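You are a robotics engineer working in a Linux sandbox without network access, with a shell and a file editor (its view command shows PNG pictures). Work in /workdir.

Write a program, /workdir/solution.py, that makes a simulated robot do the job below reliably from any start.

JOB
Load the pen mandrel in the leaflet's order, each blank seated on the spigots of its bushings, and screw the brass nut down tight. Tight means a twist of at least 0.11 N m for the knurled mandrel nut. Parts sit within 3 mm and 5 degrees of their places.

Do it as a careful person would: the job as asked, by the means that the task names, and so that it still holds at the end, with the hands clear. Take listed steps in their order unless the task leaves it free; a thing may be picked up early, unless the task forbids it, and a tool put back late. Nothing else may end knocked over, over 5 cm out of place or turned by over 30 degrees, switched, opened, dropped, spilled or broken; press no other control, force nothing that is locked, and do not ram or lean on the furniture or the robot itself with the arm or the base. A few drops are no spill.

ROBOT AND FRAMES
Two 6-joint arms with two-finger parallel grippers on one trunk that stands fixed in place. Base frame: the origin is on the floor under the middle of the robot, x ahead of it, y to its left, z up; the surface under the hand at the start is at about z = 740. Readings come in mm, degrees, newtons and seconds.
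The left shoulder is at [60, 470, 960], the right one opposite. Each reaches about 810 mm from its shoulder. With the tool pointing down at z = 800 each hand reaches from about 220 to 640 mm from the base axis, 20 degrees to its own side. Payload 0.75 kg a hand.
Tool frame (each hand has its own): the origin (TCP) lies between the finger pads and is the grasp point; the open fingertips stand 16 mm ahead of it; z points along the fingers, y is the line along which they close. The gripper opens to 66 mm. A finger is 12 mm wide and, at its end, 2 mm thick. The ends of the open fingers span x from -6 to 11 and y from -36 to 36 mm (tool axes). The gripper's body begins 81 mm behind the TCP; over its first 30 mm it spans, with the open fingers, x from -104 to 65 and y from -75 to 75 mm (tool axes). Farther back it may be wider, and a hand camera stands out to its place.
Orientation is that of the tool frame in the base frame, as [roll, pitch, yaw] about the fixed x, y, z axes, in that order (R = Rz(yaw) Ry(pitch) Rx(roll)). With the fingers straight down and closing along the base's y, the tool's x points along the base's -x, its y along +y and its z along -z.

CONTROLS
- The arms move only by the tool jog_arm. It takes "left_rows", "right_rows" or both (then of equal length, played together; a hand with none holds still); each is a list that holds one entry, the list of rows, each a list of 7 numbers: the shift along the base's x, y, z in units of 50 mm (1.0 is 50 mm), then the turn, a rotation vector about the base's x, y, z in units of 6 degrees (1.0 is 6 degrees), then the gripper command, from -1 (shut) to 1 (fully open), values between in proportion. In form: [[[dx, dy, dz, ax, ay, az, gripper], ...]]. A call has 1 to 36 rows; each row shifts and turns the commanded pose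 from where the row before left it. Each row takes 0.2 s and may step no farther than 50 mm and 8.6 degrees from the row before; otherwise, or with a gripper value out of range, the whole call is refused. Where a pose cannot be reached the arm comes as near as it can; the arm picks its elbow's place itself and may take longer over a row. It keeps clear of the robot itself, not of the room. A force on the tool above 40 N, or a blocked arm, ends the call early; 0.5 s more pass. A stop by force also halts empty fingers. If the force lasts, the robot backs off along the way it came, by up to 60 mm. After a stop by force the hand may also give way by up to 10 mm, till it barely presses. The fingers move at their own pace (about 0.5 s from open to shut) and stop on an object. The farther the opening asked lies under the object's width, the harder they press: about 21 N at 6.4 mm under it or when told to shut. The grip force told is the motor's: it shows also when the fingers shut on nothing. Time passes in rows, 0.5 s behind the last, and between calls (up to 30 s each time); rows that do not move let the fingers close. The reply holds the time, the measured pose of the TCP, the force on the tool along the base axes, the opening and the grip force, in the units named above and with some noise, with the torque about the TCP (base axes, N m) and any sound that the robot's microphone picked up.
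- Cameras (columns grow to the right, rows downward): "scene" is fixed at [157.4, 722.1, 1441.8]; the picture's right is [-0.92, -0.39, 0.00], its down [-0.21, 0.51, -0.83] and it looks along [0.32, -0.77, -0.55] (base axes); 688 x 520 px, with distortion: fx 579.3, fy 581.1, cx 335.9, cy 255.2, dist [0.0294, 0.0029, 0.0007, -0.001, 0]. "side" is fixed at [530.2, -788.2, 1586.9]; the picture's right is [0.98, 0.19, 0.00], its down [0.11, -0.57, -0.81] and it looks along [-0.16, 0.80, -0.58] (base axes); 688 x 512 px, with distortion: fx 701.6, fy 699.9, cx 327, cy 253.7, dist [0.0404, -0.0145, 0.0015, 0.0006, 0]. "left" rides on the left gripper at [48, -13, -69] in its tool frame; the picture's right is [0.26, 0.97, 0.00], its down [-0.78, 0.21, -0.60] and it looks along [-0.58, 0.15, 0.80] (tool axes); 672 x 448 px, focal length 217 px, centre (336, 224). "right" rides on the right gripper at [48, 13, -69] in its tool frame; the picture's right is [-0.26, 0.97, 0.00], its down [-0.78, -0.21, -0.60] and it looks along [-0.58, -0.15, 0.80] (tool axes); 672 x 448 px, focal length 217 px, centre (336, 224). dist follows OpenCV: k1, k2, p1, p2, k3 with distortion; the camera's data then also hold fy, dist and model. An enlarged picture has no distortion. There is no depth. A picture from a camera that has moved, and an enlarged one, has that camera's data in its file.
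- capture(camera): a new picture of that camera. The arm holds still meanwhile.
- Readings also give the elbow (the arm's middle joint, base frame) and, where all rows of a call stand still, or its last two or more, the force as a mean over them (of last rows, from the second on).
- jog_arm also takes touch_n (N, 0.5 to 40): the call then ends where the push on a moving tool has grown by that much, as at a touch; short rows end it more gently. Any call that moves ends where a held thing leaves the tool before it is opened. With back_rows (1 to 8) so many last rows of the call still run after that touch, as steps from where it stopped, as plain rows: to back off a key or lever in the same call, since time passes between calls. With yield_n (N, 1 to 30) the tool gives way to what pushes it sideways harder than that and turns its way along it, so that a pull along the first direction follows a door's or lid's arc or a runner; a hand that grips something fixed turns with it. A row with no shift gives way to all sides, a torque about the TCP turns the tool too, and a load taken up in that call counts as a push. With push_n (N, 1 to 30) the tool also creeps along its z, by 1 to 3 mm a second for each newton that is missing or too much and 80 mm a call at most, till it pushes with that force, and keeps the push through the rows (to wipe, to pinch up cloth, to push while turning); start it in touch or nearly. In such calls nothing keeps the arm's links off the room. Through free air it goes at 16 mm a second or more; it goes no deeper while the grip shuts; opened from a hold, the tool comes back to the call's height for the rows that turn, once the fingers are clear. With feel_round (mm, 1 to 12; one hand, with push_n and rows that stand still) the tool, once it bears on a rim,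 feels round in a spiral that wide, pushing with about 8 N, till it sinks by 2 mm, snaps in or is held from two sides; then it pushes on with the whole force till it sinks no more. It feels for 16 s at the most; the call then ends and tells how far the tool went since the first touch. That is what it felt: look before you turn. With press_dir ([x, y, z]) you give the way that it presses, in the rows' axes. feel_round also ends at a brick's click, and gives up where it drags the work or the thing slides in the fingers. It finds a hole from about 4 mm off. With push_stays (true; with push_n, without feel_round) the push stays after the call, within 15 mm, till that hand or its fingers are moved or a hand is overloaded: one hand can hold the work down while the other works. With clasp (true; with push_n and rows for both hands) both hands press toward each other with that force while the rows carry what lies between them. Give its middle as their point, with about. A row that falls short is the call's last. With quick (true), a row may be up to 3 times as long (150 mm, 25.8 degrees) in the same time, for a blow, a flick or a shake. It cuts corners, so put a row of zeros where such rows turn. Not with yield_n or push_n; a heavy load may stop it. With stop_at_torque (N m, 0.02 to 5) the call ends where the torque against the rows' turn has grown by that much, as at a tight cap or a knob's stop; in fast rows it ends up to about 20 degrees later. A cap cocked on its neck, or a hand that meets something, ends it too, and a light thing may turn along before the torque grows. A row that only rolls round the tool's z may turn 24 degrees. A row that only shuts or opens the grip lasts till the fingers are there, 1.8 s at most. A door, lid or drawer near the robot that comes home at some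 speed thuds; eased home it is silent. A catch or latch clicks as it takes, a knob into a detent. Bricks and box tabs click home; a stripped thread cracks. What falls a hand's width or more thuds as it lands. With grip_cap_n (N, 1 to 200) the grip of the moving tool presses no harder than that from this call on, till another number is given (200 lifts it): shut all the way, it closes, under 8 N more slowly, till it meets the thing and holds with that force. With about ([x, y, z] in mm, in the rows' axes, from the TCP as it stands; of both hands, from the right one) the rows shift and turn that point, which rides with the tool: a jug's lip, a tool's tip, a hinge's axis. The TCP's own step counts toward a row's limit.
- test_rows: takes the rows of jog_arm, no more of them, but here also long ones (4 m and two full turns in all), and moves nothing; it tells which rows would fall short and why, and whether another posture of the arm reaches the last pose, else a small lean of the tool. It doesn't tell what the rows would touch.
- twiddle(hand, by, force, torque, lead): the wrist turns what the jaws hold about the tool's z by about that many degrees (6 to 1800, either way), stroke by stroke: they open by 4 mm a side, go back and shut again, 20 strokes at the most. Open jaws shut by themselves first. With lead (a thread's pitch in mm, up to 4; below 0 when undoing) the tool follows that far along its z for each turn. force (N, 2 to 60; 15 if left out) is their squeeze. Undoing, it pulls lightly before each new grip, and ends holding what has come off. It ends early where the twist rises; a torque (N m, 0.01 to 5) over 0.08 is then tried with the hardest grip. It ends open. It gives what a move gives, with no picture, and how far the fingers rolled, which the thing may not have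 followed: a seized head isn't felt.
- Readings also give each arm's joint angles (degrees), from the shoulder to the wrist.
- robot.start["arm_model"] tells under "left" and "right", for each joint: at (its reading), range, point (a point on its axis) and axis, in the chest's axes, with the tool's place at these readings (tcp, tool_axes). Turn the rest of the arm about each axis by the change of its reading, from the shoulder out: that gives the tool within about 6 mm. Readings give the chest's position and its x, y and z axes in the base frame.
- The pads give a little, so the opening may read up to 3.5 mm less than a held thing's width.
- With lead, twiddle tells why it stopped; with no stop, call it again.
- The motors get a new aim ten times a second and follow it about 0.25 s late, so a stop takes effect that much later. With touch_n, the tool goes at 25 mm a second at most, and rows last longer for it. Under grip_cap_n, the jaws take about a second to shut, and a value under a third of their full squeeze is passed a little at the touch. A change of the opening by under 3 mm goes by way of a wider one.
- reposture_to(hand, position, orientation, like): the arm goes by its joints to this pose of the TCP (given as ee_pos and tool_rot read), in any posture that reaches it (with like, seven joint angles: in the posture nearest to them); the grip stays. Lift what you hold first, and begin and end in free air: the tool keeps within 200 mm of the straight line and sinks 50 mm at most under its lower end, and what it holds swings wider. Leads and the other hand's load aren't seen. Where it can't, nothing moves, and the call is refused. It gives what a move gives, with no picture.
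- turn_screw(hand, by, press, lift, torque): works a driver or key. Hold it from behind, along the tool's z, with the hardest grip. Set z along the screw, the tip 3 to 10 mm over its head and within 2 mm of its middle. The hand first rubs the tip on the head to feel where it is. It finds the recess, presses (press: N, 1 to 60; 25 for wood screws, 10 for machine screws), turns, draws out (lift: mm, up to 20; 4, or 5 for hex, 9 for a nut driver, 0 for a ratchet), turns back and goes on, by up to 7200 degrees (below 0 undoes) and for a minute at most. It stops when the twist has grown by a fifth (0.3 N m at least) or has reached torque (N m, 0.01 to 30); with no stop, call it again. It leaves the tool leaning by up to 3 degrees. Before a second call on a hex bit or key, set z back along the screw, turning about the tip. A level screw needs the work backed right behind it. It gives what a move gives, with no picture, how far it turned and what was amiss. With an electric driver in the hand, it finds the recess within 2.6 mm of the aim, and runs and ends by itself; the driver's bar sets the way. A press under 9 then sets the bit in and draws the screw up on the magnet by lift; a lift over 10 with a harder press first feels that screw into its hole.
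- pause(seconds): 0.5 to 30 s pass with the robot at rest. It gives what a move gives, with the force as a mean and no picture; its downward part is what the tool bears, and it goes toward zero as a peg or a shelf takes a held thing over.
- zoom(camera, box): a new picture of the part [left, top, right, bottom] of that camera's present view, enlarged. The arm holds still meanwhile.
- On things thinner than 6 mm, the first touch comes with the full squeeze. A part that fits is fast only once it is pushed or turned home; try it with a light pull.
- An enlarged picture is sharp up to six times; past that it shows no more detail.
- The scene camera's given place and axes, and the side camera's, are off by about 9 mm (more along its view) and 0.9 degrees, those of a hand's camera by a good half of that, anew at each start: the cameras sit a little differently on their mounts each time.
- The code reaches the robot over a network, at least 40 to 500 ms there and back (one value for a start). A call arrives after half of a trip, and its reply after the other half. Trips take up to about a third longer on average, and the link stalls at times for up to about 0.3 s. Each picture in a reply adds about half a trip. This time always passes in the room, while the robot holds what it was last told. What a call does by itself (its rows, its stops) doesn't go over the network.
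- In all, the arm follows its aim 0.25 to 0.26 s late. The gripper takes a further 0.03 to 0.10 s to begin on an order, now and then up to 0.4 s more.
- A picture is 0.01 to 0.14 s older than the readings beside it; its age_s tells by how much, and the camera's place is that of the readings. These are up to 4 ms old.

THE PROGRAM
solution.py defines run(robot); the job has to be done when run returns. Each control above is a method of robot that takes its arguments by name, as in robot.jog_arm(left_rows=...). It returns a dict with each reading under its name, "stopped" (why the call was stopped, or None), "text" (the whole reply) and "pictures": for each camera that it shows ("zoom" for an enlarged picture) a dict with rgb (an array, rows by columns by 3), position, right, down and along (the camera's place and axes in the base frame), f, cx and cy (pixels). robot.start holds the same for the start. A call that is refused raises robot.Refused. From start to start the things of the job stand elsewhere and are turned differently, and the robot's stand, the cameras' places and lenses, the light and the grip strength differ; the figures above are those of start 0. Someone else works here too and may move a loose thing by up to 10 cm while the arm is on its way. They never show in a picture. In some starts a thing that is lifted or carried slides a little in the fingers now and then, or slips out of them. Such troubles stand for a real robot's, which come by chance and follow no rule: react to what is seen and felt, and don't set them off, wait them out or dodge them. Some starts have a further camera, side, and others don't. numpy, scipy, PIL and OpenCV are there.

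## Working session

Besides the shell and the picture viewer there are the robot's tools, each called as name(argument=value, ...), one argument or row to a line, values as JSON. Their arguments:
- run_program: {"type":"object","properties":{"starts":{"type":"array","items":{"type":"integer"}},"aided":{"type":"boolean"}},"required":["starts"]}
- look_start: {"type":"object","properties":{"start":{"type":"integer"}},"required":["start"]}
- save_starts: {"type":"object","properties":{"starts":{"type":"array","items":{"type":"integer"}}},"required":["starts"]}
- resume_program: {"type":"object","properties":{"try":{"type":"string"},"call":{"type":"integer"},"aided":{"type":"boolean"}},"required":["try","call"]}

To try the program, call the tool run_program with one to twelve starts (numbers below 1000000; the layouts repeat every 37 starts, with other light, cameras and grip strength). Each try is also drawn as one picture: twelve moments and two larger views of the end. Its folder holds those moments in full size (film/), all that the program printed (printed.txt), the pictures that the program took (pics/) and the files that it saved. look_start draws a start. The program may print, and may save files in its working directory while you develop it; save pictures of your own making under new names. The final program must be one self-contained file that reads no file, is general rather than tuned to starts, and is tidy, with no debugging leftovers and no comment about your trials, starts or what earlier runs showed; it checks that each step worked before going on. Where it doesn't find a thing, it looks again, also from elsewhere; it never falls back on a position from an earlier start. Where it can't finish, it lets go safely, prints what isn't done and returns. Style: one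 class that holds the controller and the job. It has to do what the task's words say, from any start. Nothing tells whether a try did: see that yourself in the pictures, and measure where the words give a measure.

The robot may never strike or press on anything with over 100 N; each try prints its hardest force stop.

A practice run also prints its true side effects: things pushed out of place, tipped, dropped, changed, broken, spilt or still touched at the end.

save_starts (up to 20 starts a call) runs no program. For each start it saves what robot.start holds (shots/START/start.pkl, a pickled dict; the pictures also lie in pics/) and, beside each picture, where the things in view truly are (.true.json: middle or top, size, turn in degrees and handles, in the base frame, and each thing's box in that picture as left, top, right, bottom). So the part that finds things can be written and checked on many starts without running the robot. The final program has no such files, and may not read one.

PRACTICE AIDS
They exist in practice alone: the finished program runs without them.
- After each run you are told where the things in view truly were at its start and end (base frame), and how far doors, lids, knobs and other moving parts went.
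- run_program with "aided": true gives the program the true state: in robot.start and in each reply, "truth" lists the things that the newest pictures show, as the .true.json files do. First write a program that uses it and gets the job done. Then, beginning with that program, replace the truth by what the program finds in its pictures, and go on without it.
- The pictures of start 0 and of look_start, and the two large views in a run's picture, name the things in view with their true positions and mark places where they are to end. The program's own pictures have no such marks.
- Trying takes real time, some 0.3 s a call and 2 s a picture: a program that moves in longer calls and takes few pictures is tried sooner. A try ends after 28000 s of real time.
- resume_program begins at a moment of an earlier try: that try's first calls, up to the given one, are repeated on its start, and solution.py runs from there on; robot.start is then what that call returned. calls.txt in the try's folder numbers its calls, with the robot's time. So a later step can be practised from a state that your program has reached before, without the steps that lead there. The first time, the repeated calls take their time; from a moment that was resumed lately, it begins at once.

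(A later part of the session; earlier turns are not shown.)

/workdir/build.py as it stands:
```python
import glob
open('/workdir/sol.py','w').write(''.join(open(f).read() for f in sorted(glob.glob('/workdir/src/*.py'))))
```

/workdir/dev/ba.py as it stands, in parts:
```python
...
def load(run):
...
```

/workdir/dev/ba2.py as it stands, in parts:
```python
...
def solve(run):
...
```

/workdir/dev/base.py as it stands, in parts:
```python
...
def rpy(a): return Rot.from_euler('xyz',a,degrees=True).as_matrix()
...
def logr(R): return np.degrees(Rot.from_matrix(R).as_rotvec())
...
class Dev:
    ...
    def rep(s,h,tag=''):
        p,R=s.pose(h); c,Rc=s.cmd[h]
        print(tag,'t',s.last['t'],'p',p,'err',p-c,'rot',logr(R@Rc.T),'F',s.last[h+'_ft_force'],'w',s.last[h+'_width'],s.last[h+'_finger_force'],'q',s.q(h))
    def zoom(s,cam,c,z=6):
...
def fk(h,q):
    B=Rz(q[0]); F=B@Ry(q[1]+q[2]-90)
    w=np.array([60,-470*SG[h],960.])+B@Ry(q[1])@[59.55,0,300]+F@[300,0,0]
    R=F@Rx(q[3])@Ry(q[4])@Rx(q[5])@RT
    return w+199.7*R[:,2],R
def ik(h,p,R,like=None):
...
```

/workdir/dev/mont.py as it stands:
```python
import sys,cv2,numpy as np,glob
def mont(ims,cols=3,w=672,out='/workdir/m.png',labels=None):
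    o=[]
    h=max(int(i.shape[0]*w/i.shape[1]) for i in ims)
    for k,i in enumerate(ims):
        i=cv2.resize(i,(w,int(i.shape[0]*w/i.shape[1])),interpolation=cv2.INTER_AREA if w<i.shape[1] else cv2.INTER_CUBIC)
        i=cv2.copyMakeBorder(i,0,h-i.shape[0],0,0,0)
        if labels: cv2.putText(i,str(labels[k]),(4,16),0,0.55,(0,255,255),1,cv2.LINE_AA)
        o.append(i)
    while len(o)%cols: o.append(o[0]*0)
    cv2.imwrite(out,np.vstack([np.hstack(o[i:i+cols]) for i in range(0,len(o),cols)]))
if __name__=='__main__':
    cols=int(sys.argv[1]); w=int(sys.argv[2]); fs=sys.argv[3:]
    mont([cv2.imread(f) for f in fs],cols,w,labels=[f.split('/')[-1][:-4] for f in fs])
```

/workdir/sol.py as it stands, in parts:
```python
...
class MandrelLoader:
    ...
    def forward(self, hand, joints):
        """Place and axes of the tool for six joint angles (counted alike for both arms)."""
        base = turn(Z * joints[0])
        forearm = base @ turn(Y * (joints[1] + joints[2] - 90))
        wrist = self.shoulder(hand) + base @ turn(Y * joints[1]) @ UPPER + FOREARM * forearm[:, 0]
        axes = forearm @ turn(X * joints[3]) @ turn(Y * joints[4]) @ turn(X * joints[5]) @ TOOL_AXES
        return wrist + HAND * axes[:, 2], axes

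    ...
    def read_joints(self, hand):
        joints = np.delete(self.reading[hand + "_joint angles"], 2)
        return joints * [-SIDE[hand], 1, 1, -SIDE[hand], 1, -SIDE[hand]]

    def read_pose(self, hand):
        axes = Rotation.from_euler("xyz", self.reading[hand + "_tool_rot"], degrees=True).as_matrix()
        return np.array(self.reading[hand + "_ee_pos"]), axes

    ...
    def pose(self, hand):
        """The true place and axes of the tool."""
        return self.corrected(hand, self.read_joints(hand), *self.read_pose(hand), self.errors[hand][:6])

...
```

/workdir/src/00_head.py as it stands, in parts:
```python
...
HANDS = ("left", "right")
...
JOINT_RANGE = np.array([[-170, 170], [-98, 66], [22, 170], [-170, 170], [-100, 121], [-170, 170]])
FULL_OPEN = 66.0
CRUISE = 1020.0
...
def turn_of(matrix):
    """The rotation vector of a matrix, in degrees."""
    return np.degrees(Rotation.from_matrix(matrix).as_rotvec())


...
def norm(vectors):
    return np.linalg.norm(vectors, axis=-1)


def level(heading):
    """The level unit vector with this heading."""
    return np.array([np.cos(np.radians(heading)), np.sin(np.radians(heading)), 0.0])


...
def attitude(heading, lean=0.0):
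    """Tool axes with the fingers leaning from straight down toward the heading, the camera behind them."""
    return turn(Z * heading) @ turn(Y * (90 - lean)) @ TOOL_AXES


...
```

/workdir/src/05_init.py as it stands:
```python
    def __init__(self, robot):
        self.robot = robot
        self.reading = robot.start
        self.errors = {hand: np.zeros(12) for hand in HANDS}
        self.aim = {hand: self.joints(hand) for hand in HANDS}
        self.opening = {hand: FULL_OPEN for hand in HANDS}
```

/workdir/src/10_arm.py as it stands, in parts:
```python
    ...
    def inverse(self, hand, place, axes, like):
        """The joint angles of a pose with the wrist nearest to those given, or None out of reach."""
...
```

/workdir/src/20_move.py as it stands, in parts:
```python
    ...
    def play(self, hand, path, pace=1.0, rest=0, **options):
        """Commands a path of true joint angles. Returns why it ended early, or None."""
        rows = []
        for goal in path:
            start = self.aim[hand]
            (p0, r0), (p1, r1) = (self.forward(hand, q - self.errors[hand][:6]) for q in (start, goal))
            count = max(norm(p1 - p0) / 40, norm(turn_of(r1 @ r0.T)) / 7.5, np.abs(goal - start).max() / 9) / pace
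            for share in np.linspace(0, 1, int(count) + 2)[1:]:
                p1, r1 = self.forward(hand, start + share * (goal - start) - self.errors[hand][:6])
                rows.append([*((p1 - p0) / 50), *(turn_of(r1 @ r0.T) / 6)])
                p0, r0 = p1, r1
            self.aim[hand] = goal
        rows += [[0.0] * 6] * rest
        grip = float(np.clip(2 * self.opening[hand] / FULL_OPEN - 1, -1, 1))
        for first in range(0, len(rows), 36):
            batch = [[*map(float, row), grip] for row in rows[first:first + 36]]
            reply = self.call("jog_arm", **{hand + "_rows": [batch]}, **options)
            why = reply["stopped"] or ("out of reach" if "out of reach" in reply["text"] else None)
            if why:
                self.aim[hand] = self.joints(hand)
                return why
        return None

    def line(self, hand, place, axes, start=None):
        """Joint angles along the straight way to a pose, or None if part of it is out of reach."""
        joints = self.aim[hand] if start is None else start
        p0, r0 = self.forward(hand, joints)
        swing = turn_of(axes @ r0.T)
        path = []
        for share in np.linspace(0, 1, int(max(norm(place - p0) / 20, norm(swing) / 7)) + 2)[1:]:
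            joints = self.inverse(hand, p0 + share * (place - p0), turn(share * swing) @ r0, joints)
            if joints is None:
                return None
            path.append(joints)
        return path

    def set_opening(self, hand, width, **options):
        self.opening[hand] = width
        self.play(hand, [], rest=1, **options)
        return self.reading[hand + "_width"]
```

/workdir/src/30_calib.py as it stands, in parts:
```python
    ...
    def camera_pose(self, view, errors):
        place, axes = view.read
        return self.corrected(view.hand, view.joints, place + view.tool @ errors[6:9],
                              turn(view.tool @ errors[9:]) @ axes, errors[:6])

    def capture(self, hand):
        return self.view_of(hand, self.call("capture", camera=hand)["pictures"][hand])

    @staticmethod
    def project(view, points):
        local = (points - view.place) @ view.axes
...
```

```bash
cd /workdir; cat > dev/fric2.py <<'E'
import sys; sys.path.insert(0,'/workdir/dev')
from base import *
def jac(h,q):
    p,R=fk(h,q); J=np.zeros((6,6))
    for j in range(6):
        d=np.zeros(6); d[j]=0.01; p1,R1=fk(h,q+d); J[:3,j]=(p1-p)/1000/np.radians(0.01); J[3:,j]=logr(R1@R.T)/0.01
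    return J
if __name__=='__main__':
 for run in sys.argv[1:]:
  log=pickle.load(open(run+'/log.pkl','rb'))
  for h in('left','right'):
    D=[];prev=None
    for l in log:
        if l[0]=='jog_arm' and h+'_rows' in l[1]:
            r=l[2]; q=ik(h,np.array(r[h+'_ee_pos']),rpy(r[h+'_tool_rot'])); c=ik(h,*l[3][h])
            tau=jac(h,q).T@np.r_[r[h+'_ft_force'],r[h+'_torque']]
            D.append((c-q,tau))
    if not D: continue
    D=np.array(D); print(run,h)
    for j in range(6):
        k=np.polyfit(D[:,0,j],D[:,1,j],1); print('  j',j,'Nm/deg %.3f off %.2f resid %.3f tau range'%(k[0],k[1],np.std(np.polyval(k,D[:,0,j])-D[:,1,j])),np.percentile(D[:,1,j],[5,25,75,95]))
    if '006_start12' in run and h=='right':
        for d in D[::2]: print(d[0],d[1])
E
python3 dev/fric2.py runs/004_start12 runs/006_start12
```

```text
runs/004_start12 left
  j 0 Nm/deg -0.587 off -0.20 resid 0.235 tau range [-0.29 -0.16  0.22  0.54]
  j 1 Nm/deg 0.338 off 0.14 resid 0.536 tau range [-0.88 -0.29  0.53  0.95]
  j 2 Nm/deg -3.344 off -0.75 resid 0.836 tau range [-2.33 -0.9   2.06  2.4 ]
  j 3 Nm/deg 0.641 off -0.43 resid 0.128 tau range [-0.12 -0.05  0.18  0.34]
  j 4 Nm/deg 3.858 off 1.36 resid 0.820 tau range [-1.62 -0.45  1.29  1.46]
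  j 5 Nm/deg -0.180 off -0.03 resid 0.029 tau range [-0.08 -0.04  0.06  0.09]
runs/006_start12 left
  j 0 Nm/deg 0.124 off 0.05 resid 0.280 tau range [-0.44 -0.13  0.21  0.38]
  j 1 Nm/deg -0.280 off 0.23 resid 0.651 tau range [-0.78 -0.42  0.73  1.11]
  j 2 Nm/deg -1.153 off -0.69 resid 1.483 tau range [-2.47 -1.48  1.97  2.51]
  j 3 Nm/deg 0.056 off -0.00 resid 0.136 tau range [-0.22 -0.09  0.11  0.24]
  j 4 Nm/deg 0.246 off 0.02 resid 1.069 tau range [-1.52 -0.68  1.11  1.67]
  j 5 Nm/deg -0.025 off -0.01 resid 0.053 tau range [-0.07 -0.05  0.05  0.09]
runs/006_start12 right
  j 0 Nm/deg -0.077 off 0.12 resid 0.256 tau range [-0.24 -0.08  0.29  0.51]
  j 1 Nm/deg -0.250 off 0.36 resid 0.942 tau range [-1.21 -0.44  0.94  1.66]
  j 2 Nm/deg -1.001 off 0.08 resid 1.700 tau range [-2.26 -1.59  2.45  3.11]
  j 3 Nm/deg 0.018 off 0.02 resid 0.149 tau range [-0.21 -0.14  0.09  0.21]
  j 4 Nm/deg 0.472 off 0.63 resid 1.389 tau range [-1.56 -0.98  1.77  2.47]
  j 5 Nm/deg -0.038 off 0.03 resid 0.065 tau range [-0.1  -0.05  0.07  0.1 ]
[ 0.3  -0.29  1.59 -0.64 -0.97  0.14] [ 0.22 -0.03 -1.55  0.23 -0.97  0.08]
[ 0.42  1.6  -1.35 -0.59  0.15  0.06] [-0.14 -1.05 -0.92  0.02 -0.25  0.12]
[ 0.47 -0.87  0.05 -0.97 -0.39  0.97] [ 0.57 -0.93 -3.26 -0.05 -2.34 -0.05]
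[ 0.85  0.22 -0.59 -1.47 -0.13 -0.02] [-0.06  1.53  3.11  0.02  2.25  0.07]
[ 0.66 -0.56  0.24 -0.89  0.04  1.15] [-0.09 -0.23 -2.35 -0.08 -1.68 -0.06]
[ 0.98  0.09  0.9  -1.4  -1.91  1.06] [ 0.22  0.12 -1.6   0.19 -1.13  0.02]
[ 0.62  0.74  0.72 -2.94 -1.15  3.09] [ 0.44 -1.28 -1.24 -0.03 -0.29 -0.04]
[ 0.49 -0.26  0.84 -1.48 -2.32  0.9 ] [-0.57 -0.04 -1.87 -0.15 -1.15  0.04]
[ 0.28  1.12  0.   -1.34 -0.55  1.9 ] [ 0.03 -0.83 -0.45  0.    0.06 -0.02]
[-0.07  0.52 -0.03 -0.06 -0.11 -0.74] [-0.02 -1.22 -0.81  0.03 -0.11  0.07]
[-0.1   0.11  1.51 -0.75 -0.94  0.39] [ 0.35 -0.45 -1.55  0.19 -0.86  0.07]
[ 0.64 -0.4   0.59 -1.56 -0.69  1.62] [ 0.01 -0.01 -2.08 -0.16 -1.4  -0.05]
[ 1.19 -0.52  2.3  -1.14 -2.6   0.61] [ 0.07 -0.08 -1.6   0.09 -0.99  0.08]
[ 0.09  1.51 -0.83 -0.84 -0.45  0.19] [-0.06 -1.2  -0.89 -0.01 -0.1  -0.03]
[ 0.93 -0.01  0.51 -1.54 -1.73  1.25] [ 0.01 -0.41 -2.15 -0.01 -1.16  0.05]
```

```bash
cd /workdir; python3 - <<'E'
import re
s=open('src/20_move.py').read()
s=s.replace('''                self.aim[hand] = self.joints(hand)
                return why
        return None
''','''                self.aim[hand] = self.joints(hand)
                return why
        return None

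    def take_up_slack(self, hand):
        """In free air each joint rests within its friction band of the command: keeps the known command there."""
        joints = self.joints(hand)
        self.aim[hand] = joints + np.clip(self.aim[hand] - joints, -FRICTION, FRICTION)
        return joints

    def jacobian(self, hand, joints, point):
        """Shift (mm) of a point that rides on the tool, and the tool's turn, per degree of each joint."""
        place, axes = self.forward(hand, joints)
        columns = []
        for step in np.eye(6) * 0.01:
            p, r = self.forward(hand, joints + step)
            columns.append(np.r_[p - place + (r - axes) @ point, turn_of(r @ axes.T)] / 0.01)
        return np.array(columns).T

    def settle(self, hand, target, axes, point=np.zeros(3), within=0.5, upright=1.0, tries=8, **options):
        """Brings a point of the tool to the target against the joints' friction, with the fewest joints that do it."""
        weights = np.array([1 / within, 1 / within, 1 / upright, 1.0, 1.0, 0.5])
        for attempt in range(tries + 1):
            joints = self.take_up_slack(hand)
            place, now = self.pose(hand)
            miss = np.r_[target - place - now @ point, turn_of(axes @ now.T)] * weights
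            if max(norm(miss[:2]), abs(miss[2]), norm(miss[3:]) / 1.5) < 1 or attempt == tries:
                break
            slopes = self.jacobian(hand, joints, point) * weights[:, None]
            noise = np.sum((0.1 * slopes) ** 2, 0)
            best = None
            for used in (np.flatnonzero([n >> j & 1 for j in range(6)]) for n in range(1, 64)):
                step = np.zeros(6)
                step[used] = np.linalg.solve(slopes[:, used].T @ slopes[:, used] + 0.02 * np.eye(len(used)),
                                             slopes[:, used].T @ miss)
                cost = np.sum((miss - slopes @ step) ** 2) + noise[used].sum()
                if best is None or cost < best[0]:
                    best = cost, step
            step = best[1]
            resting = np.clip(self.aim[hand] - joints, -0.5 * FRICTION, 0.5 * FRICTION)
            if self.play(hand, [joints + np.where(step == 0, resting, step + np.sign(step) * FRICTION)], **options):
                break
        place, now = self.pose(hand)
        return target - place - now @ point
''')
open('src/20_move.py','w').write(s)
s=open('src/00_head.py').read()
s=s.replace("FULL_OPEN =","FRICTION = np.array([0.43, 0.62, 0.52, 0.35, 0.25, 0.38])\nFULL_OPEN =")
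open('src/00_head.py','w').write(s)
s=open('src/30_calib.py').read()
s=s.replace('''    @staticmethod
    def project(''','''    def camera(self, hand):
        """The hand camera as it stands now, without a picture."""
        place, axes = self.read_pose(hand)
        mount = self.mounts[hand]
        view = Record(hand=hand, joints=self.read_joints(hand), tool=axes, f=mount.f, centre=mount.centre,
                      read=(place + axes @ mount.place, axes @ mount.axes))
        view.place, view.axes = self.camera_pose(view, self.errors[hand])
        return view

    def zoom(self, hand, point, span):
        """An enlarged picture that shows about this many millimetres around a point."""
        camera = self.camera(hand)
        size = 2 * camera.centre + 1
        spread = self.project(camera, point + span / 2 * np.r_[np.eye(3), -np.eye(3)])
        half = size / 2 * np.clip(np.max(np.ptp(spread, axis=0) / size), 1 / 6, 0.9)
        middle = np.clip(self.project(camera, point) + 0.5, half, size - half)
        box = [float(edge) for edge in np.r_[middle - half, middle + half]]
        return self.view_of(hand, self.call("zoom", camera=hand, box=box)["pictures"]["zoom"])

    @staticmethod
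    def project(''')
open('src/30_calib.py','w').write(s)
s=open('src/05_init.py').read()
s=s.rstrip('\n')+'''
        self.mounts = {}
        for hand in HANDS:
            view, (place, axes) = self.view_of(hand, robot.start["pictures"][hand]), self.read_pose(hand)
            self.mounts[hand] = Record(place=(view.place - place) @ axes, axes=axes.T @ view.axes,
                                       f=view.f, centre=view.centre)

'''
open('src/05_init.py','w').write(s)
E
python3 build.py
cat > dev/lab.py <<'E'
import sys,os,pickle,time; sys.path[:0]=['/workdir','/workdir/dev']
from sol import *
np.set_printoptions(precision=2,suppress=True,linewidth=200)
class Lab(MandrelLoader):
    def __init__(s,robot,errors=None):
        s.views=[]; s.n=0
        super().__init__(robot); s.truth=robot.start.get('truth'); s.views=[]
        if errors:
            s.errors=pickle.load(open(errors,'rb')); s.aim={h:s.joints(h) for h in HANDS}
    def call(s,name,**kw):
        r=super().call(name,**kw); s.n+=1
        if r.get('truth'): s.truth=r['truth']
        x=[l for l in r['text'].split('\n') if not l.startswith(('left_','right_','chest','t:','taken')) and 'joints allow' not in l and 'times; it has' not in l]
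        if x: print('   [%d %s]'%(s.n,name),x)
        return r
    def view_of(s,h,p):
        v=super().view_of(h,p); v.pose=s.pose(h); v.call=s.n; s.views.append(v); return v
    def save(s): pickle.dump(s.views,open('views.pkl','wb'))
    def go(s,h,p,R=None,**kw):
        R=s.forward(h,s.aim[h])[1] if R is None else R
        path=s.line(h,np.array(p,float),R)
        w=s.play(h,path,**kw); s.take_up_slack(h); return w
    def rep(s,h,tag=''):
        p,R=s.pose(h); r=s.reading
        print(tag,'n',s.n,'t',r['t'],'p',p,'z',R[:,2],'F',r[h+'_ft_force'],'M',r[h+'_torque'],'w',r[h+'_width'],r[h+'_finger_force'])
    def show(s,*words):
        for t in s.truth:
            if any(w in t['name'] for w in words): print('     T',t['name'],t['centre'],t['yaw'],t['tilt'])
E
cat > solution.py <<'E'
import sys; sys.path.insert(0,'/workdir/dev')
from lab import *
def run(robot):
    m=Lab(robot,'/workdir/runs/006_start12/errors.pkl'); h='left'
    m.go('right',[250,-330,1100],attitude(0))
    tip=np.array([401,119,937.])
    # views of the rod
    for p,hd,ln in (([370,160,965],-50,25),([350,120,965],0,25),([410,170,965],-100,20),([401,119,975],-45,0)):
        m.go(h,p,attitude(hd,ln)); m.zoom(h,tip-[0,0,5],20); m.zoom(h,np.r_[tip[:2],760],100); m.capture(h)
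    rng=np.random.default_rng(0)
    for k in range(10):
        t=np.array([401,119,985.])+rng.uniform(-8,8,3); R=attitude(-45,0 if k<5 else 25)
        if k==5: m.go(h,t,R)
        n=m.n; e=m.settle(h,t,R,Z*12,within=0.4); print('settle',m.n-n,e)
    # fingertips
    for w in (66,40,20,0):
        m.set_opening(h,w); p,R=m.pose(h); print('w',m.reading[h+'_width'])
        m.zoom(h,p+R@[0,0,8],w+25)
    m.set_opening(h,40)
    # parts from near
    for c,hd in (([344,54,752],-40),([440,340,749],-20),([328,208,775],-80),([237,337,747],-10)):
        c=np.array(c,float)
        m.go(h,np.r_[m.pose(h)[0][:2],1000]); m.go(h,np.r_[c[:2],1000]-30*level(hd),attitude(hd,0))
        m.go(h,c+[0,0,60]-30*level(hd),attitude(hd,0)); m.zoom(h,c,30)
        m.go(h,c+[0,0,45],attitude(hd,0)); m.zoom(h,c,30)
    m.settle(h,np.array([237,337,758.]),attitude(-10)); m.rep(h); m.zoom(h,c,50)
    m.set_opening(h,0); m.rep(h); m.zoom(h,c,30)
    m.go(h,[237,337,1000]); m.rep(h); m.show('spacer')
    m.go(h,[401,119,985],attitude(-45)); p,R=m.pose(h); m.zoom(h,p+R@[0,0,12],30); m.zoom(h,p+R@[0,0,25],60); m.show('spacer'); m.rep(h)
    m.save()
E
```

```text
(no output)
```

run_program(
  starts=[12],
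  aided=true,
)

```text
start 12: the program ran to its end; ended at 140 s after 134 calls; force stops 0; side effects: pm spacer0 is still touched; picture: runs/007_start12/film.png
truly, at the start (base frame, mm): black spacer middle [237.0, 337.0, 747.0], turned 49.0 degrees; end bushing middle [440.0, 340.0, 749.0], turned 84.0 degrees; purple pen blank middle [420.0, 39.0, 766.0], turned -43.0 degrees; middle bushing middle [344.0, 54.0, 752.0], turned -23.0 degrees; yellow pen blank middle [328.0, 208.0, 762.0], turned 137.0 degrees; end bushing middle [407.0, -30.0, 767.0], turned -90.0 degrees; black spacer middle [346.0, -78.0, 747.0], turned -5.0 degrees; nylon washer middle [311.0, -30.0, 768.0], turned -90.0 degrees; knurled mandrel nut middle [403.0, -112.0, 748.0], turned -109.0 degrees; maple peg middle [273.0, -203.0, 784.0], turned -90.0 degrees; maple peg middle [328.0, -203.0, 784.0], turned -90.0 degrees; maple peg middle [383.0, -203.0, 784.0], turned -90.0 degrees; right peg board middle [383.0, -30.0, 760.0], turned -90.0 degrees; left peg board middle [383.0, 270.0, 760.0], turned -90.0 degrees; maple peg middle [273.0, -257.0, 784.0], turned -90.0 degrees; maple peg middle [328.0, -257.0, 784.0], turned -90.0 degrees
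truly, at the end (base frame, mm): black spacer middle [406.0, 120.0, 963.0], turned 15.0 degrees; end bushing middle [440.0, 340.0, 749.0], turned 84.0 degrees; purple pen blank middle [420.0, 39.0, 766.0], turned -43.0 degrees; middle bushing middle [322.0, 147.0, 752.0], turned -18.0 degrees; yellow pen blank middle [328.0, 208.0, 762.0], turned 137.0 degrees; end bushing middle [407.0, -30.0, 767.0], turned -90.0 degrees; black spacer middle [346.0, -78.0, 747.0], turned -5.0 degrees; nylon washer middle [311.0, -30.0, 768.0], turned -90.0 degrees; knurled mandrel nut middle [403.0, -112.0, 748.0], turned -109.0 degrees; left peg board middle [383.0, 270.0, 760.0], turned -90.0 degrees; right peg board middle [383.0, -30.0, 760.0], turned -90.0 degrees; leaflet middle [660.0, 169.0, 873.0], turned -89.0 degrees; maple peg middle [273.0, -257.0, 784.0], turned -90.0 degrees; maple peg middle [328.0, -257.0, 784.0], turned -90.0 degrees; maple peg middle [273.0, -203.0, 784.0], turned -90.0 degrees; maple peg middle [328.0, -203.0, 784.0], turned -90.0 degrees
settle 8 [-0.3  -0.62 -1.49]
settle 4 [0.36 0.15 0.8 ]
settle 8 [-0.3  -0.17 -0.43]
settle 8 [ 1.82 -0.55  1.19]
settle 8 [-0.36  0.43  1.64]
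settle 7 [-0.08  0.25  0.25]
settle 8 [-0.79 -1.23  0.48]
settle 8 [ 0.66 -0.64  0.04]
settle 8 [0.96 0.46 0.48]
settle 8 [-0.09 -0.14 -0.51]
w 65.9
w 40.2
w 19.7
w 0.0
   [127 jog_arm] ["left hand out of reach, approached as far as the arm can: row 2 (row 2: the arm would meet the robot's body; short by 4.0 mm and 0.0 degrees)"]
 n 127 t 131.1 p [234.72 338.45 760.81] z [-0.01  0.01 -1.  ] F [-1.6, 2.1, 2.6] M [0.01, 0.05, -0.04] w 39.6 0.1
 n 129 t 132.4 p [235.23 338.69 760.1 ] z [-0.    0.01 -1.  ] F [-2.0, 1.7, 0.6] M [-0.09, -0.02, 0.0] w 13.1 30.7
 n 131 t 135.6 p [237.15 337.82 994.67] z [-0.01  0.02 -1.  ] F [-0.4, 1.0, -3.6] M [-0.04, -0.04, 0.01] w 13.1 29.7
     T black spacer [240.0, 338.0, 981.0] 49.0 1
     T black spacer [346.0, -78.0, 747.0] -5.0 0
     T black spacer [406.0, 120.0, 963.0] 15.0 0
     T black spacer [346.0, -78.0, 747.0] -5.0 0
 n 134 t 139.1 p [402.97 121.32 976.6 ] z [-0.01  0.01 -1.  ] F [-5.7, 6.5, -2.3] M [-0.08, -0.02, 0.07] w 13.1 30.2
```

```bash
cd /workdir; ls runs/007_start12/pics/*.png | grep -v 000_ | xargs -n1 basename | tr '\n' ' '; F=$(ls runs/007_start12/pics/*zoom.png); python3 dev/mont.py 5 400 $F
```

```text
004_zoom.png 005_zoom.png 006_left.png 008_zoom.png 009_zoom.png 010_left.png 013_zoom.png 014_zoom.png 015_left.png 017_zoom.png 018_zoom.png 019_left.png 110_zoom.png 112_zoom.png 115_zoom.png 117_zoom.png 123_zoom.png 125_zoom.png 131_zoom.png 133_zoom.png 138_zoom.png 140_zoom.png 145_zoom.png 148_zoom.png 150_zoom.png 152_zoom.png 156_zoom.png 157_zoom.png 
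```

View /workdir/m.png

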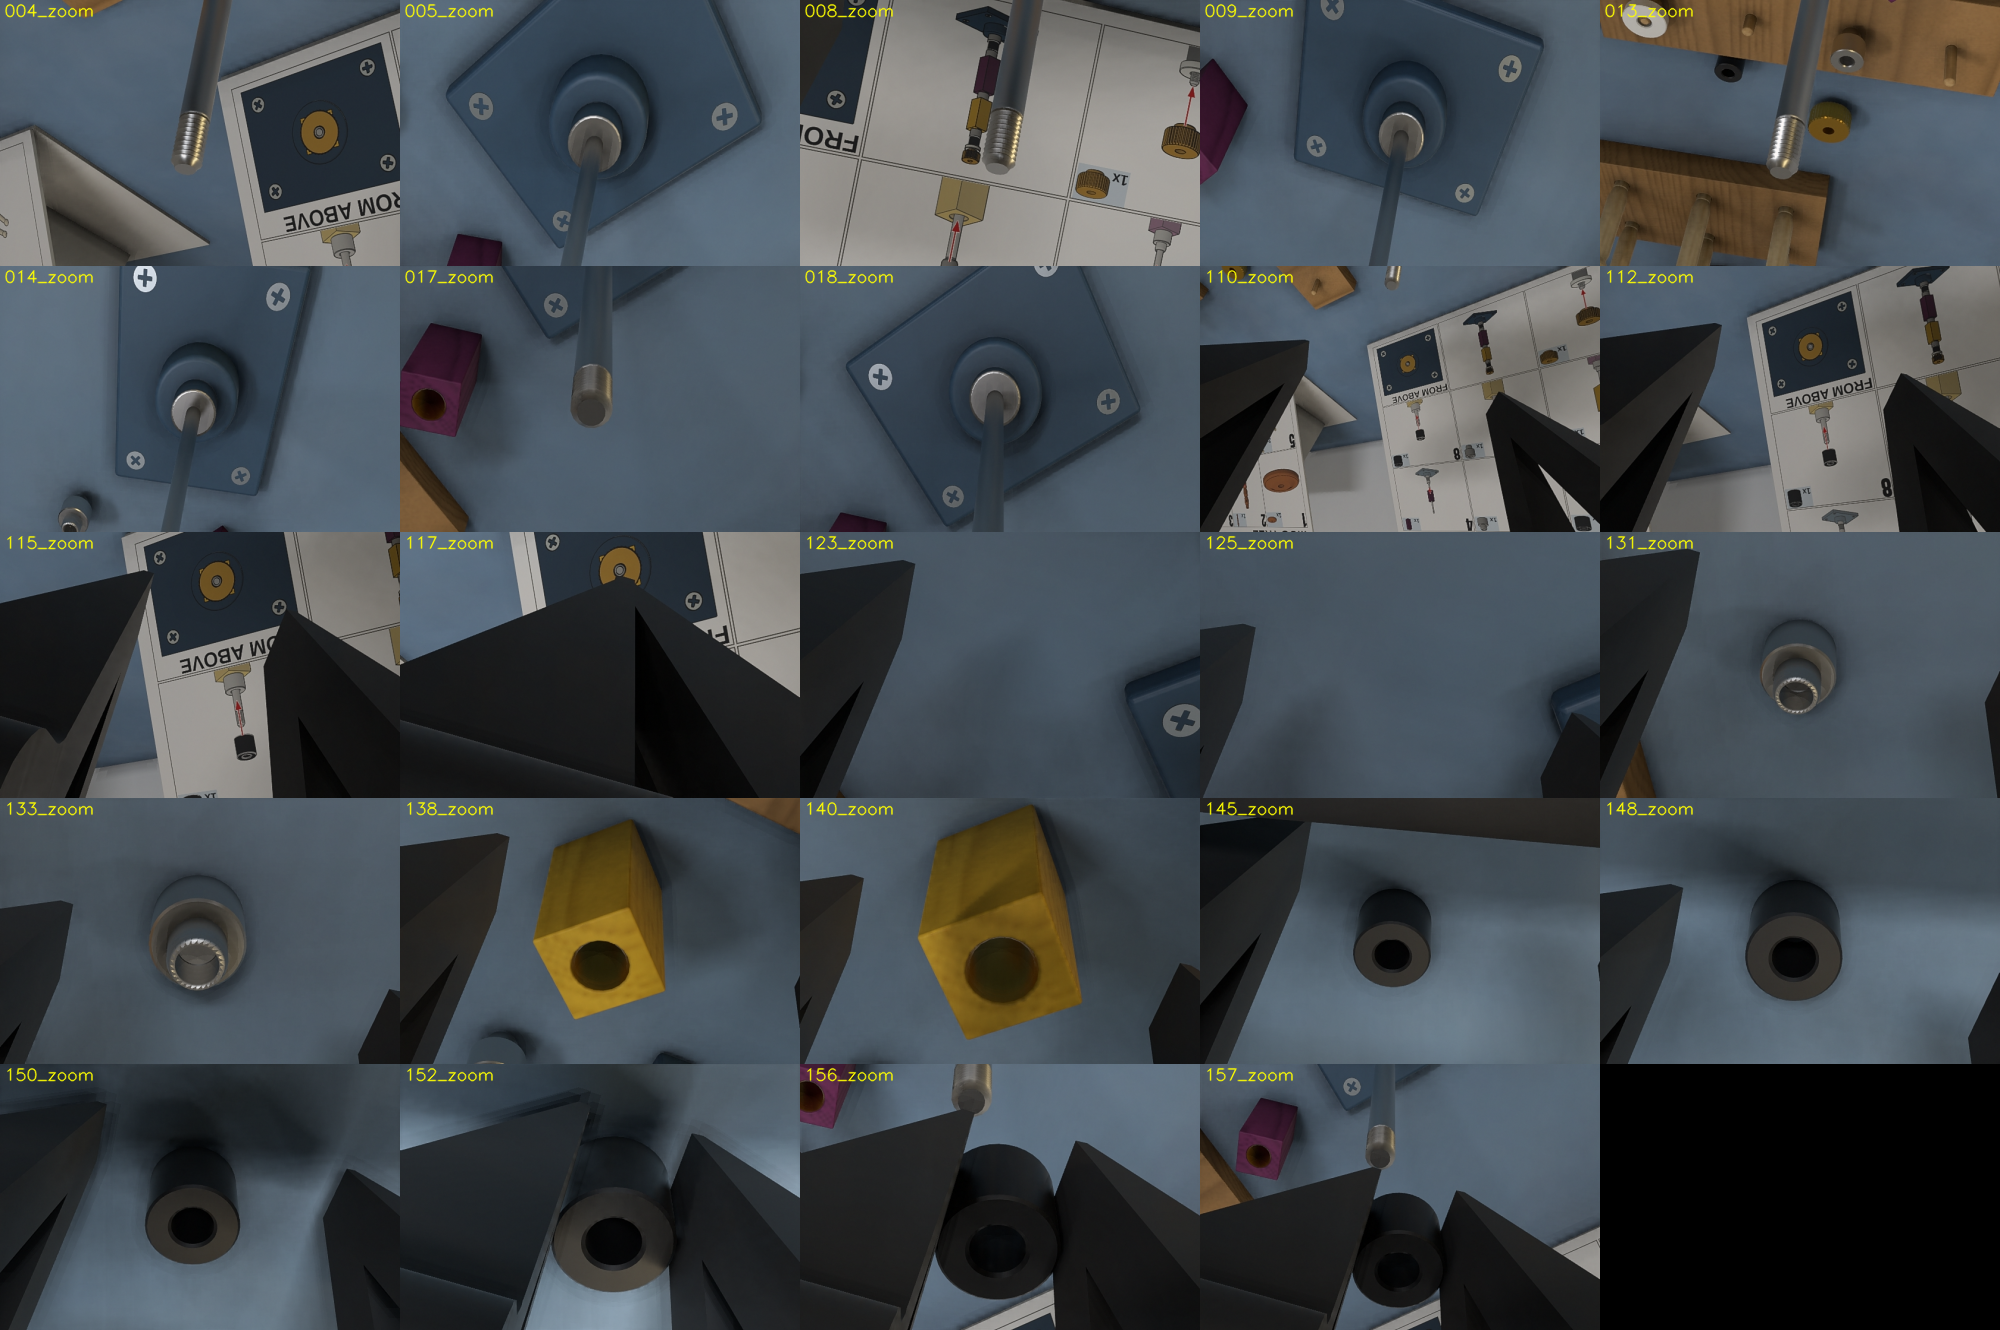

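```bash
cd /workdir; cat > solution.py <<'E'
import sys; sys.path.insert(0,'/workdir/dev')
from lab import *
def run(robot):
    m=Lab(robot); h='left'
    m.go('right',[250,-330,1100],attitude(0))
    rng=np.random.default_rng(0); D=[]
    for p,R in (([400,120,1000],attitude(-45)),([480,50,1000],attitude(-45,25))):
        m.go(h,p,R)
        m.call('reposture_to',hand=h,position=[float(x) for x in p],orientation=Rotation.from_matrix(R).as_euler('xyz',degrees=True).tolist())
        m.aim[h]=m.inverse(h,np.array(p,float),R,m.aim[h]); q0=m.aim[h].copy()
        sg=np.ones(6)
        for k in range(60):
            off=m.aim[h]-q0
            sg=np.where(np.abs(off)>1.8,-np.sign(off),np.where(rng.random(6)<0.12,-sg,sg))
            st=sg*rng.choice([0,0.1,0.1,0.2,0.2,0.4,0.8],6)
            a=m.joints(h); m.play(h,[m.aim[h]+st]); b=m.joints(h); m.call('pause',seconds=0.5); c=m.joints(h)
            D.append((m.aim[h].copy(),a,b,c))
    pickle.dump(np.array(D),open('steps.pkl','wb'))
E
cat > dev/plot.py <<'E'
import cv2,numpy as np
def plot(series,w=900,h=260,title=''):
    im=np.full((h,w,3),255,np.uint8); ys=np.concatenate([s[1] for s in series]); xs=np.concatenate([s[0] for s in series])
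    f=lambda x,y:np.c_[30+(x-xs.min())/np.ptp(xs)*(w-40),h-10-(y-ys.min())/np.ptp(ys)*(h-20)]
    st=10**np.floor(np.log10(np.ptp(ys)/2))
    if np.ptp(ys)/st<4: st/=2
    for g in np.arange(np.ceil(ys.min()/st),ys.max()/st):
        p=f(np.array([xs.min(),xs.max()]),np.array([g*st]*2)).astype(int); cv2.line(im,tuple(p[0]),tuple(p[1]),(225,225,225)); cv2.putText(im,'%g'%round(g*st,3),(0,p[0,1]),0,0.35,(0,0,0))
    for (x,y),c in zip(series,[(0,0,255),(200,0,0),(0,150,0),(0,0,0),(200,0,200)]):
        cv2.polylines(im,[(f(x,y)*16).astype(np.int32)],False,c,1,cv2.LINE_AA,4)
    cv2.putText(im,title,(40,15),0,0.5,(0,0,0)); return im
E
```

```text
(no output)
```

run_program(
  starts=[12],
)

```text
start 12: the program ran to its end; ended at 251 s after 245 calls; force stops 0; side effects: none; picture: runs/008_start12/film.png
truly, at the start (base frame, mm): black spacer middle [237.0, 337.0, 747.0], turned 49.0 degrees; end bushing middle [440.0, 340.0, 749.0], turned 84.0 degrees; purple pen blank middle [420.0, 39.0, 766.0], turned -43.0 degrees; middle bushing middle [344.0, 54.0, 752.0], turned -23.0 degrees; yellow pen blank middle [328.0, 208.0, 762.0], turned 137.0 degrees; end bushing middle [407.0, -30.0, 767.0], turned -90.0 degrees; black spacer middle [346.0, -78.0, 747.0], turned -5.0 degrees; nylon washer middle [311.0, -30.0, 768.0], turned -90.0 degrees; knurled mandrel nut middle [403.0, -112.0, 748.0], turned -109.0 degrees; maple peg middle [273.0, -203.0, 784.0], turned -90.0 degrees; maple peg middle [328.0, -203.0, 784.0], turned -90.0 degrees; maple peg middle [383.0, -203.0, 784.0], turned -90.0 degrees; right peg board middle [383.0, -30.0, 760.0], turned -90.0 degrees; left peg board middle [383.0, 270.0, 760.0], turned -90.0 degrees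; maple peg middle [273.0, -257.0, 784.0], turned -90.0 degrees; maple peg middle [328.0, -257.0, 784.0], turned -90.0 degrees
truly, at the end (base frame, mm): black spacer middle [237.0, 337.0, 747.0], turned 49.0 degrees; end bushing middle [440.0, 340.0, 749.0], turned 84.0 degrees; purple pen blank middle [420.0, 39.0, 766.0], turned -43.0 degrees; middle bushing middle [344.0, 54.0, 752.0], turned -23.0 degrees; yellow pen blank middle [328.0, 208.0, 762.0], turned 137.0 degrees; end bushing middle [407.0, -30.0, 767.0], turned -90.0 degrees; black spacer middle [346.0, -78.0, 747.0], turned -5.0 degrees; nylon washer middle [311.0, -30.0, 768.0], turned -90.0 degrees; knurled mandrel nut middle [403.0, -112.0, 748.0], turned -109.0 degrees; leaflet middle [660.0, 169.0, 873.0], turned -89.0 degrees; right peg board middle [383.0, -30.0, 760.0], turned -90.0 degrees; left peg board middle [383.0, 270.0, 760.0], turned -90.0 degrees; maple peg middle [273.0, -257.0, 784.0], turned -90.0 degrees; maple peg middle [328.0, -257.0, 784.0], turned -90.0 degrees; maple peg middle [383.0, -203.0, 784.0], turned -90.0 degrees; maple peg middle [273.0, -203.0, 784.0], turned -90.0 degrees
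```

```bash
cd /workdir; python3 - <<'E'
import sys,pickle,glob; sys.path.insert(0,'dev')
from plot import *
D=pickle.load(open(sorted(glob.glob('runs/*/steps.pkl'))[-1],'rb'))
rows=[]
for j in range(5):
    r=[]
    for d in (D[:60],D[60:]):
        t=np.arange(60); m=d[0,0,j]
        r.append(plot([(np.c_[t,t+0.99].ravel(),np.repeat(d[:,0,j]-m,2)),(np.c_[t,t+0.3,t+0.9].ravel(),(d[:,1:,j]-m).ravel())],w=800,h=230,title='j%d'%j))
    rows.append(np.hstack(r))
cv2.imwrite('m.png',np.vstack(rows))
E
```

```text
(no output)
```

View /workdir/m.png

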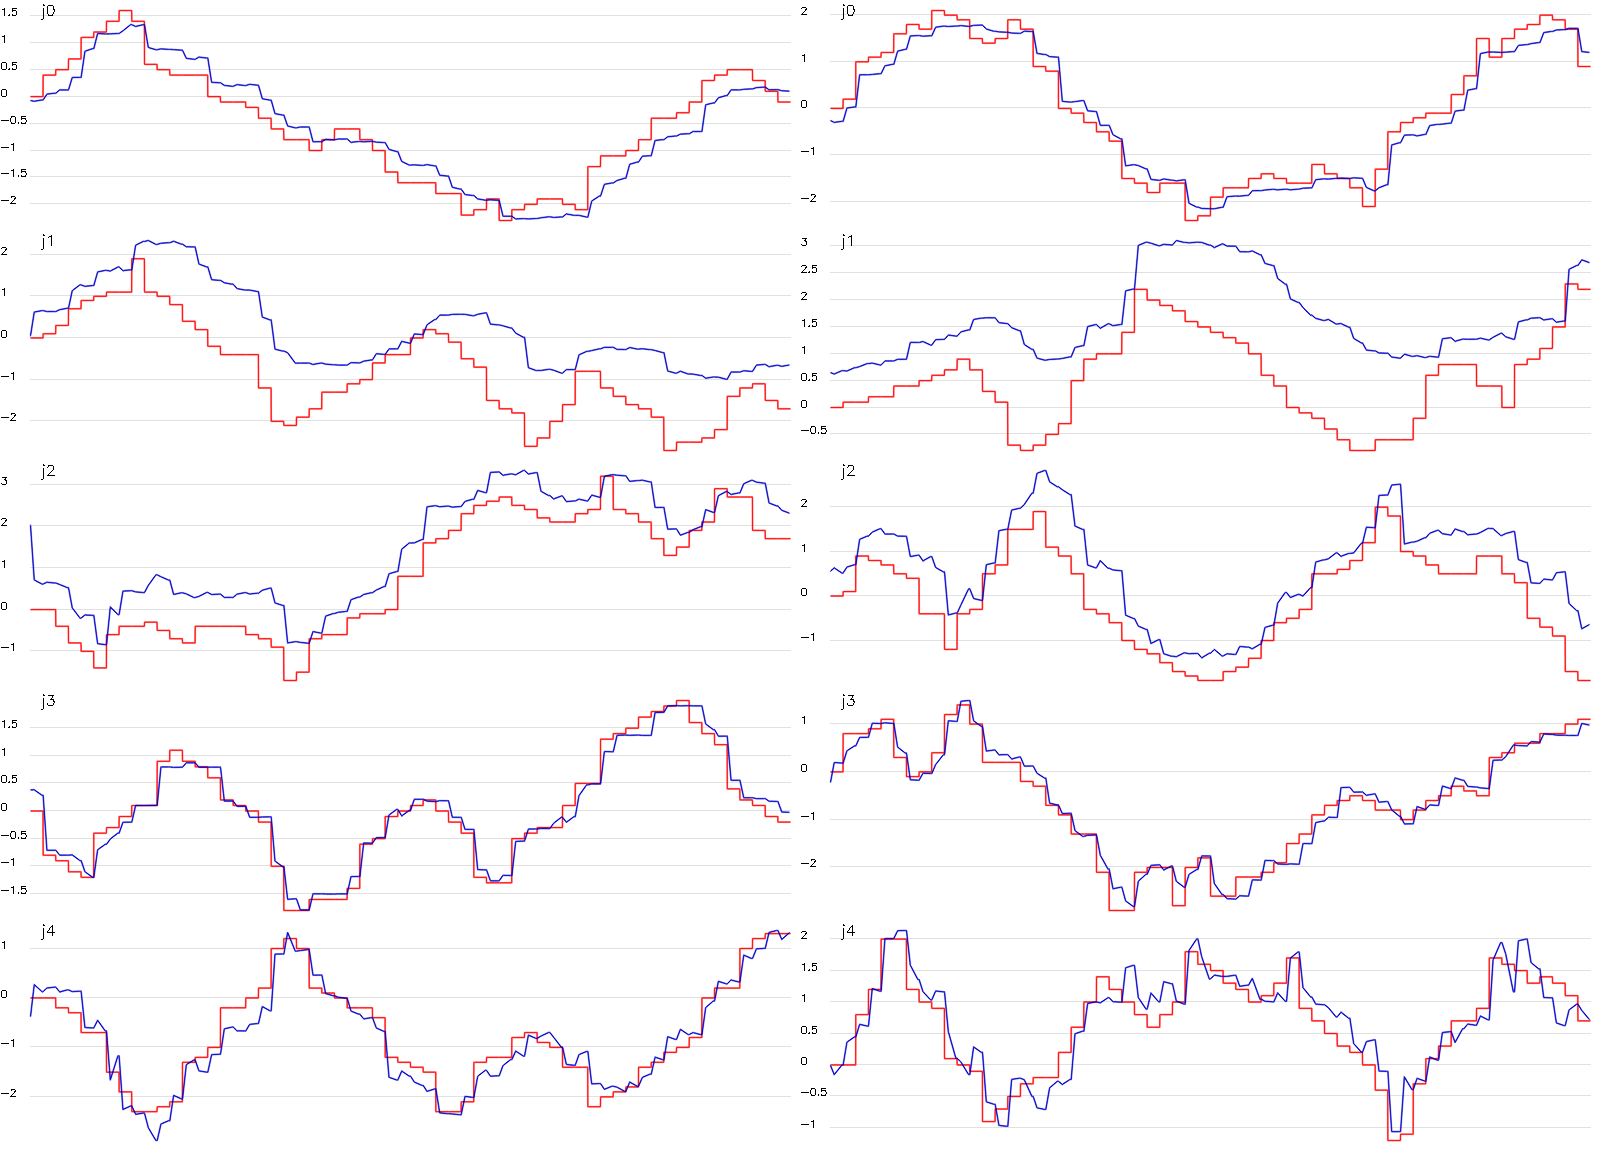

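```bash
cd /workdir; cat > solution.py <<'E'
import sys; sys.path.insert(0,'/workdir/dev')
from lab import *
def run(robot):
    m=Lab(robot); h='left'
    m.go('right',[250,-330,1100],attitude(0))
    r=robot.test_rows(left_rows=[[[0,0,0.1,0,0,0,1]]]); print(r.keys(), r['text'])
    rng=np.random.default_rng(0); D=[]
    m.go(h,[480,50,1000],attitude(-45,25))
    def rec(): D.append(np.r_[m.reading['t'],m.aim[h],m.read_joints(h),m.read_pose(h)[0]])
    for j,st,n in ((4,.5,1),(4,.3,1),(4,-1,1),(2,1,1),(2,.4,1),(2,-1.4,1),(1,1.5,1),(1,-2,1),(4,1,5),(2,1.4,5),(2,.3,5),(1,2,5),(0,1,5),(0,.3,5)):
        d=np.zeros(6); d[j]=st
        m.play(h,[m.aim[h]+d*(k+1)/n for k in range(n)]); rec()
        for k in range(6): m.call('pause',seconds=0.5); rec()
    pickle.dump(np.array(D),open('steps.pkl','wb'))
E
```

```text
(no output)
```

run_program(
  starts=[12],
)

```text
start 12: the program ran to its end; ended at 120 s after 101 calls; force stops 0; side effects: none; picture: runs/009_start12/film.png
truly, at the start (base frame, mm): black spacer middle [237.0, 337.0, 747.0], turned 49.0 degrees; end bushing middle [440.0, 340.0, 749.0], turned 84.0 degrees; purple pen blank middle [420.0, 39.0, 766.0], turned -43.0 degrees; middle bushing middle [344.0, 54.0, 752.0], turned -23.0 degrees; yellow pen blank middle [328.0, 208.0, 762.0], turned 137.0 degrees; end bushing middle [407.0, -30.0, 767.0], turned -90.0 degrees; black spacer middle [346.0, -78.0, 747.0], turned -5.0 degrees; nylon washer middle [311.0, -30.0, 768.0], turned -90.0 degrees; knurled mandrel nut middle [403.0, -112.0, 748.0], turned -109.0 degrees; maple peg middle [273.0, -203.0, 784.0], turned -90.0 degrees; maple peg middle [328.0, -203.0, 784.0], turned -90.0 degrees; maple peg middle [383.0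, -203.0, 784.0], turned -90.0 degrees; right peg board middle [383.0, -30.0, 760.0], turned -90.0 degrees; left peg board middle [383.0, 270.0, 760.0], turned -90.0 degrees; maple peg middle [273.0, -257.0, 784.0], turned -90.0 degrees; maple peg middle [328.0, -257.0, 784.0], turned -90.0 degrees
truly, at the end (base frame, mm): black spacer middle [237.0, 337.0, 747.0], turned 49.0 degrees; end bushing middle [440.0, 340.0, 749.0], turned 84.0 degrees; purple pen blank middle [420.0, 39.0, 766.0], turned -43.0 degrees; middle bushing middle [344.0, 54.0, 752.0], turned -23.0 degrees; yellow pen blank middle [328.0, 208.0, 762.0], turned 137.0 degrees; end bushing middle [407.0, -30.0, 767.0], turned -90.0 degrees; black spacer middle [346.0, -78.0, 747.0], turned -5.0 degrees; nylon washer middle [311.0, -30.0, 768.0], turned -90.0 degrees; knurled mandrel nut middle [403.0, -112.0, 748.0], turned -109.0 degrees; leaflet middle [660.0, 169.0, 873.0], turned -89.0 degrees; right peg board middle [383.0, -30.0, 760.0], turned -90.0 degrees; left peg board middle [383.0, 270.0, 760.0], turned -90.0 degrees; maple peg middle [273.0, -257.0, 784.0], turned -90.0 degrees; maple peg middle [328.0, -257.0, 784.0], turned -90.0 degrees; maple peg middle [383.0, -203.0, 784.0], turned -90.0 degrees; maple peg middle [273.0, -203.0, 784.0], turned -90.0 degrees
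dict_keys(['stopped', 'text', 'every row is in reach', 'pictures']) every row is in reach
```

```bash
cd /workdir; python3 - <<'E'
import sys,pickle,glob; sys.path.insert(0,'dev')
from plot import *
D=pickle.load(open(sorted(glob.glob('runs/*/steps.pkl'))[-1],'rb'))
t=D[:,0]
rows=[plot([(t,D[:,1+j]-D[0,1+j]),(t,D[:,7+j]-D[0,1+j])],w=1400,h=170,title='j%d'%j) for j in (0,1,2,4)]
rows.append(plot([(t,D[:,13+k]-D[0,13+k]) for k in range(3)],w=1400,h=400))
cv2.imwrite('m.png',np.vstack(rows))
E
```

```text
(no output)
```

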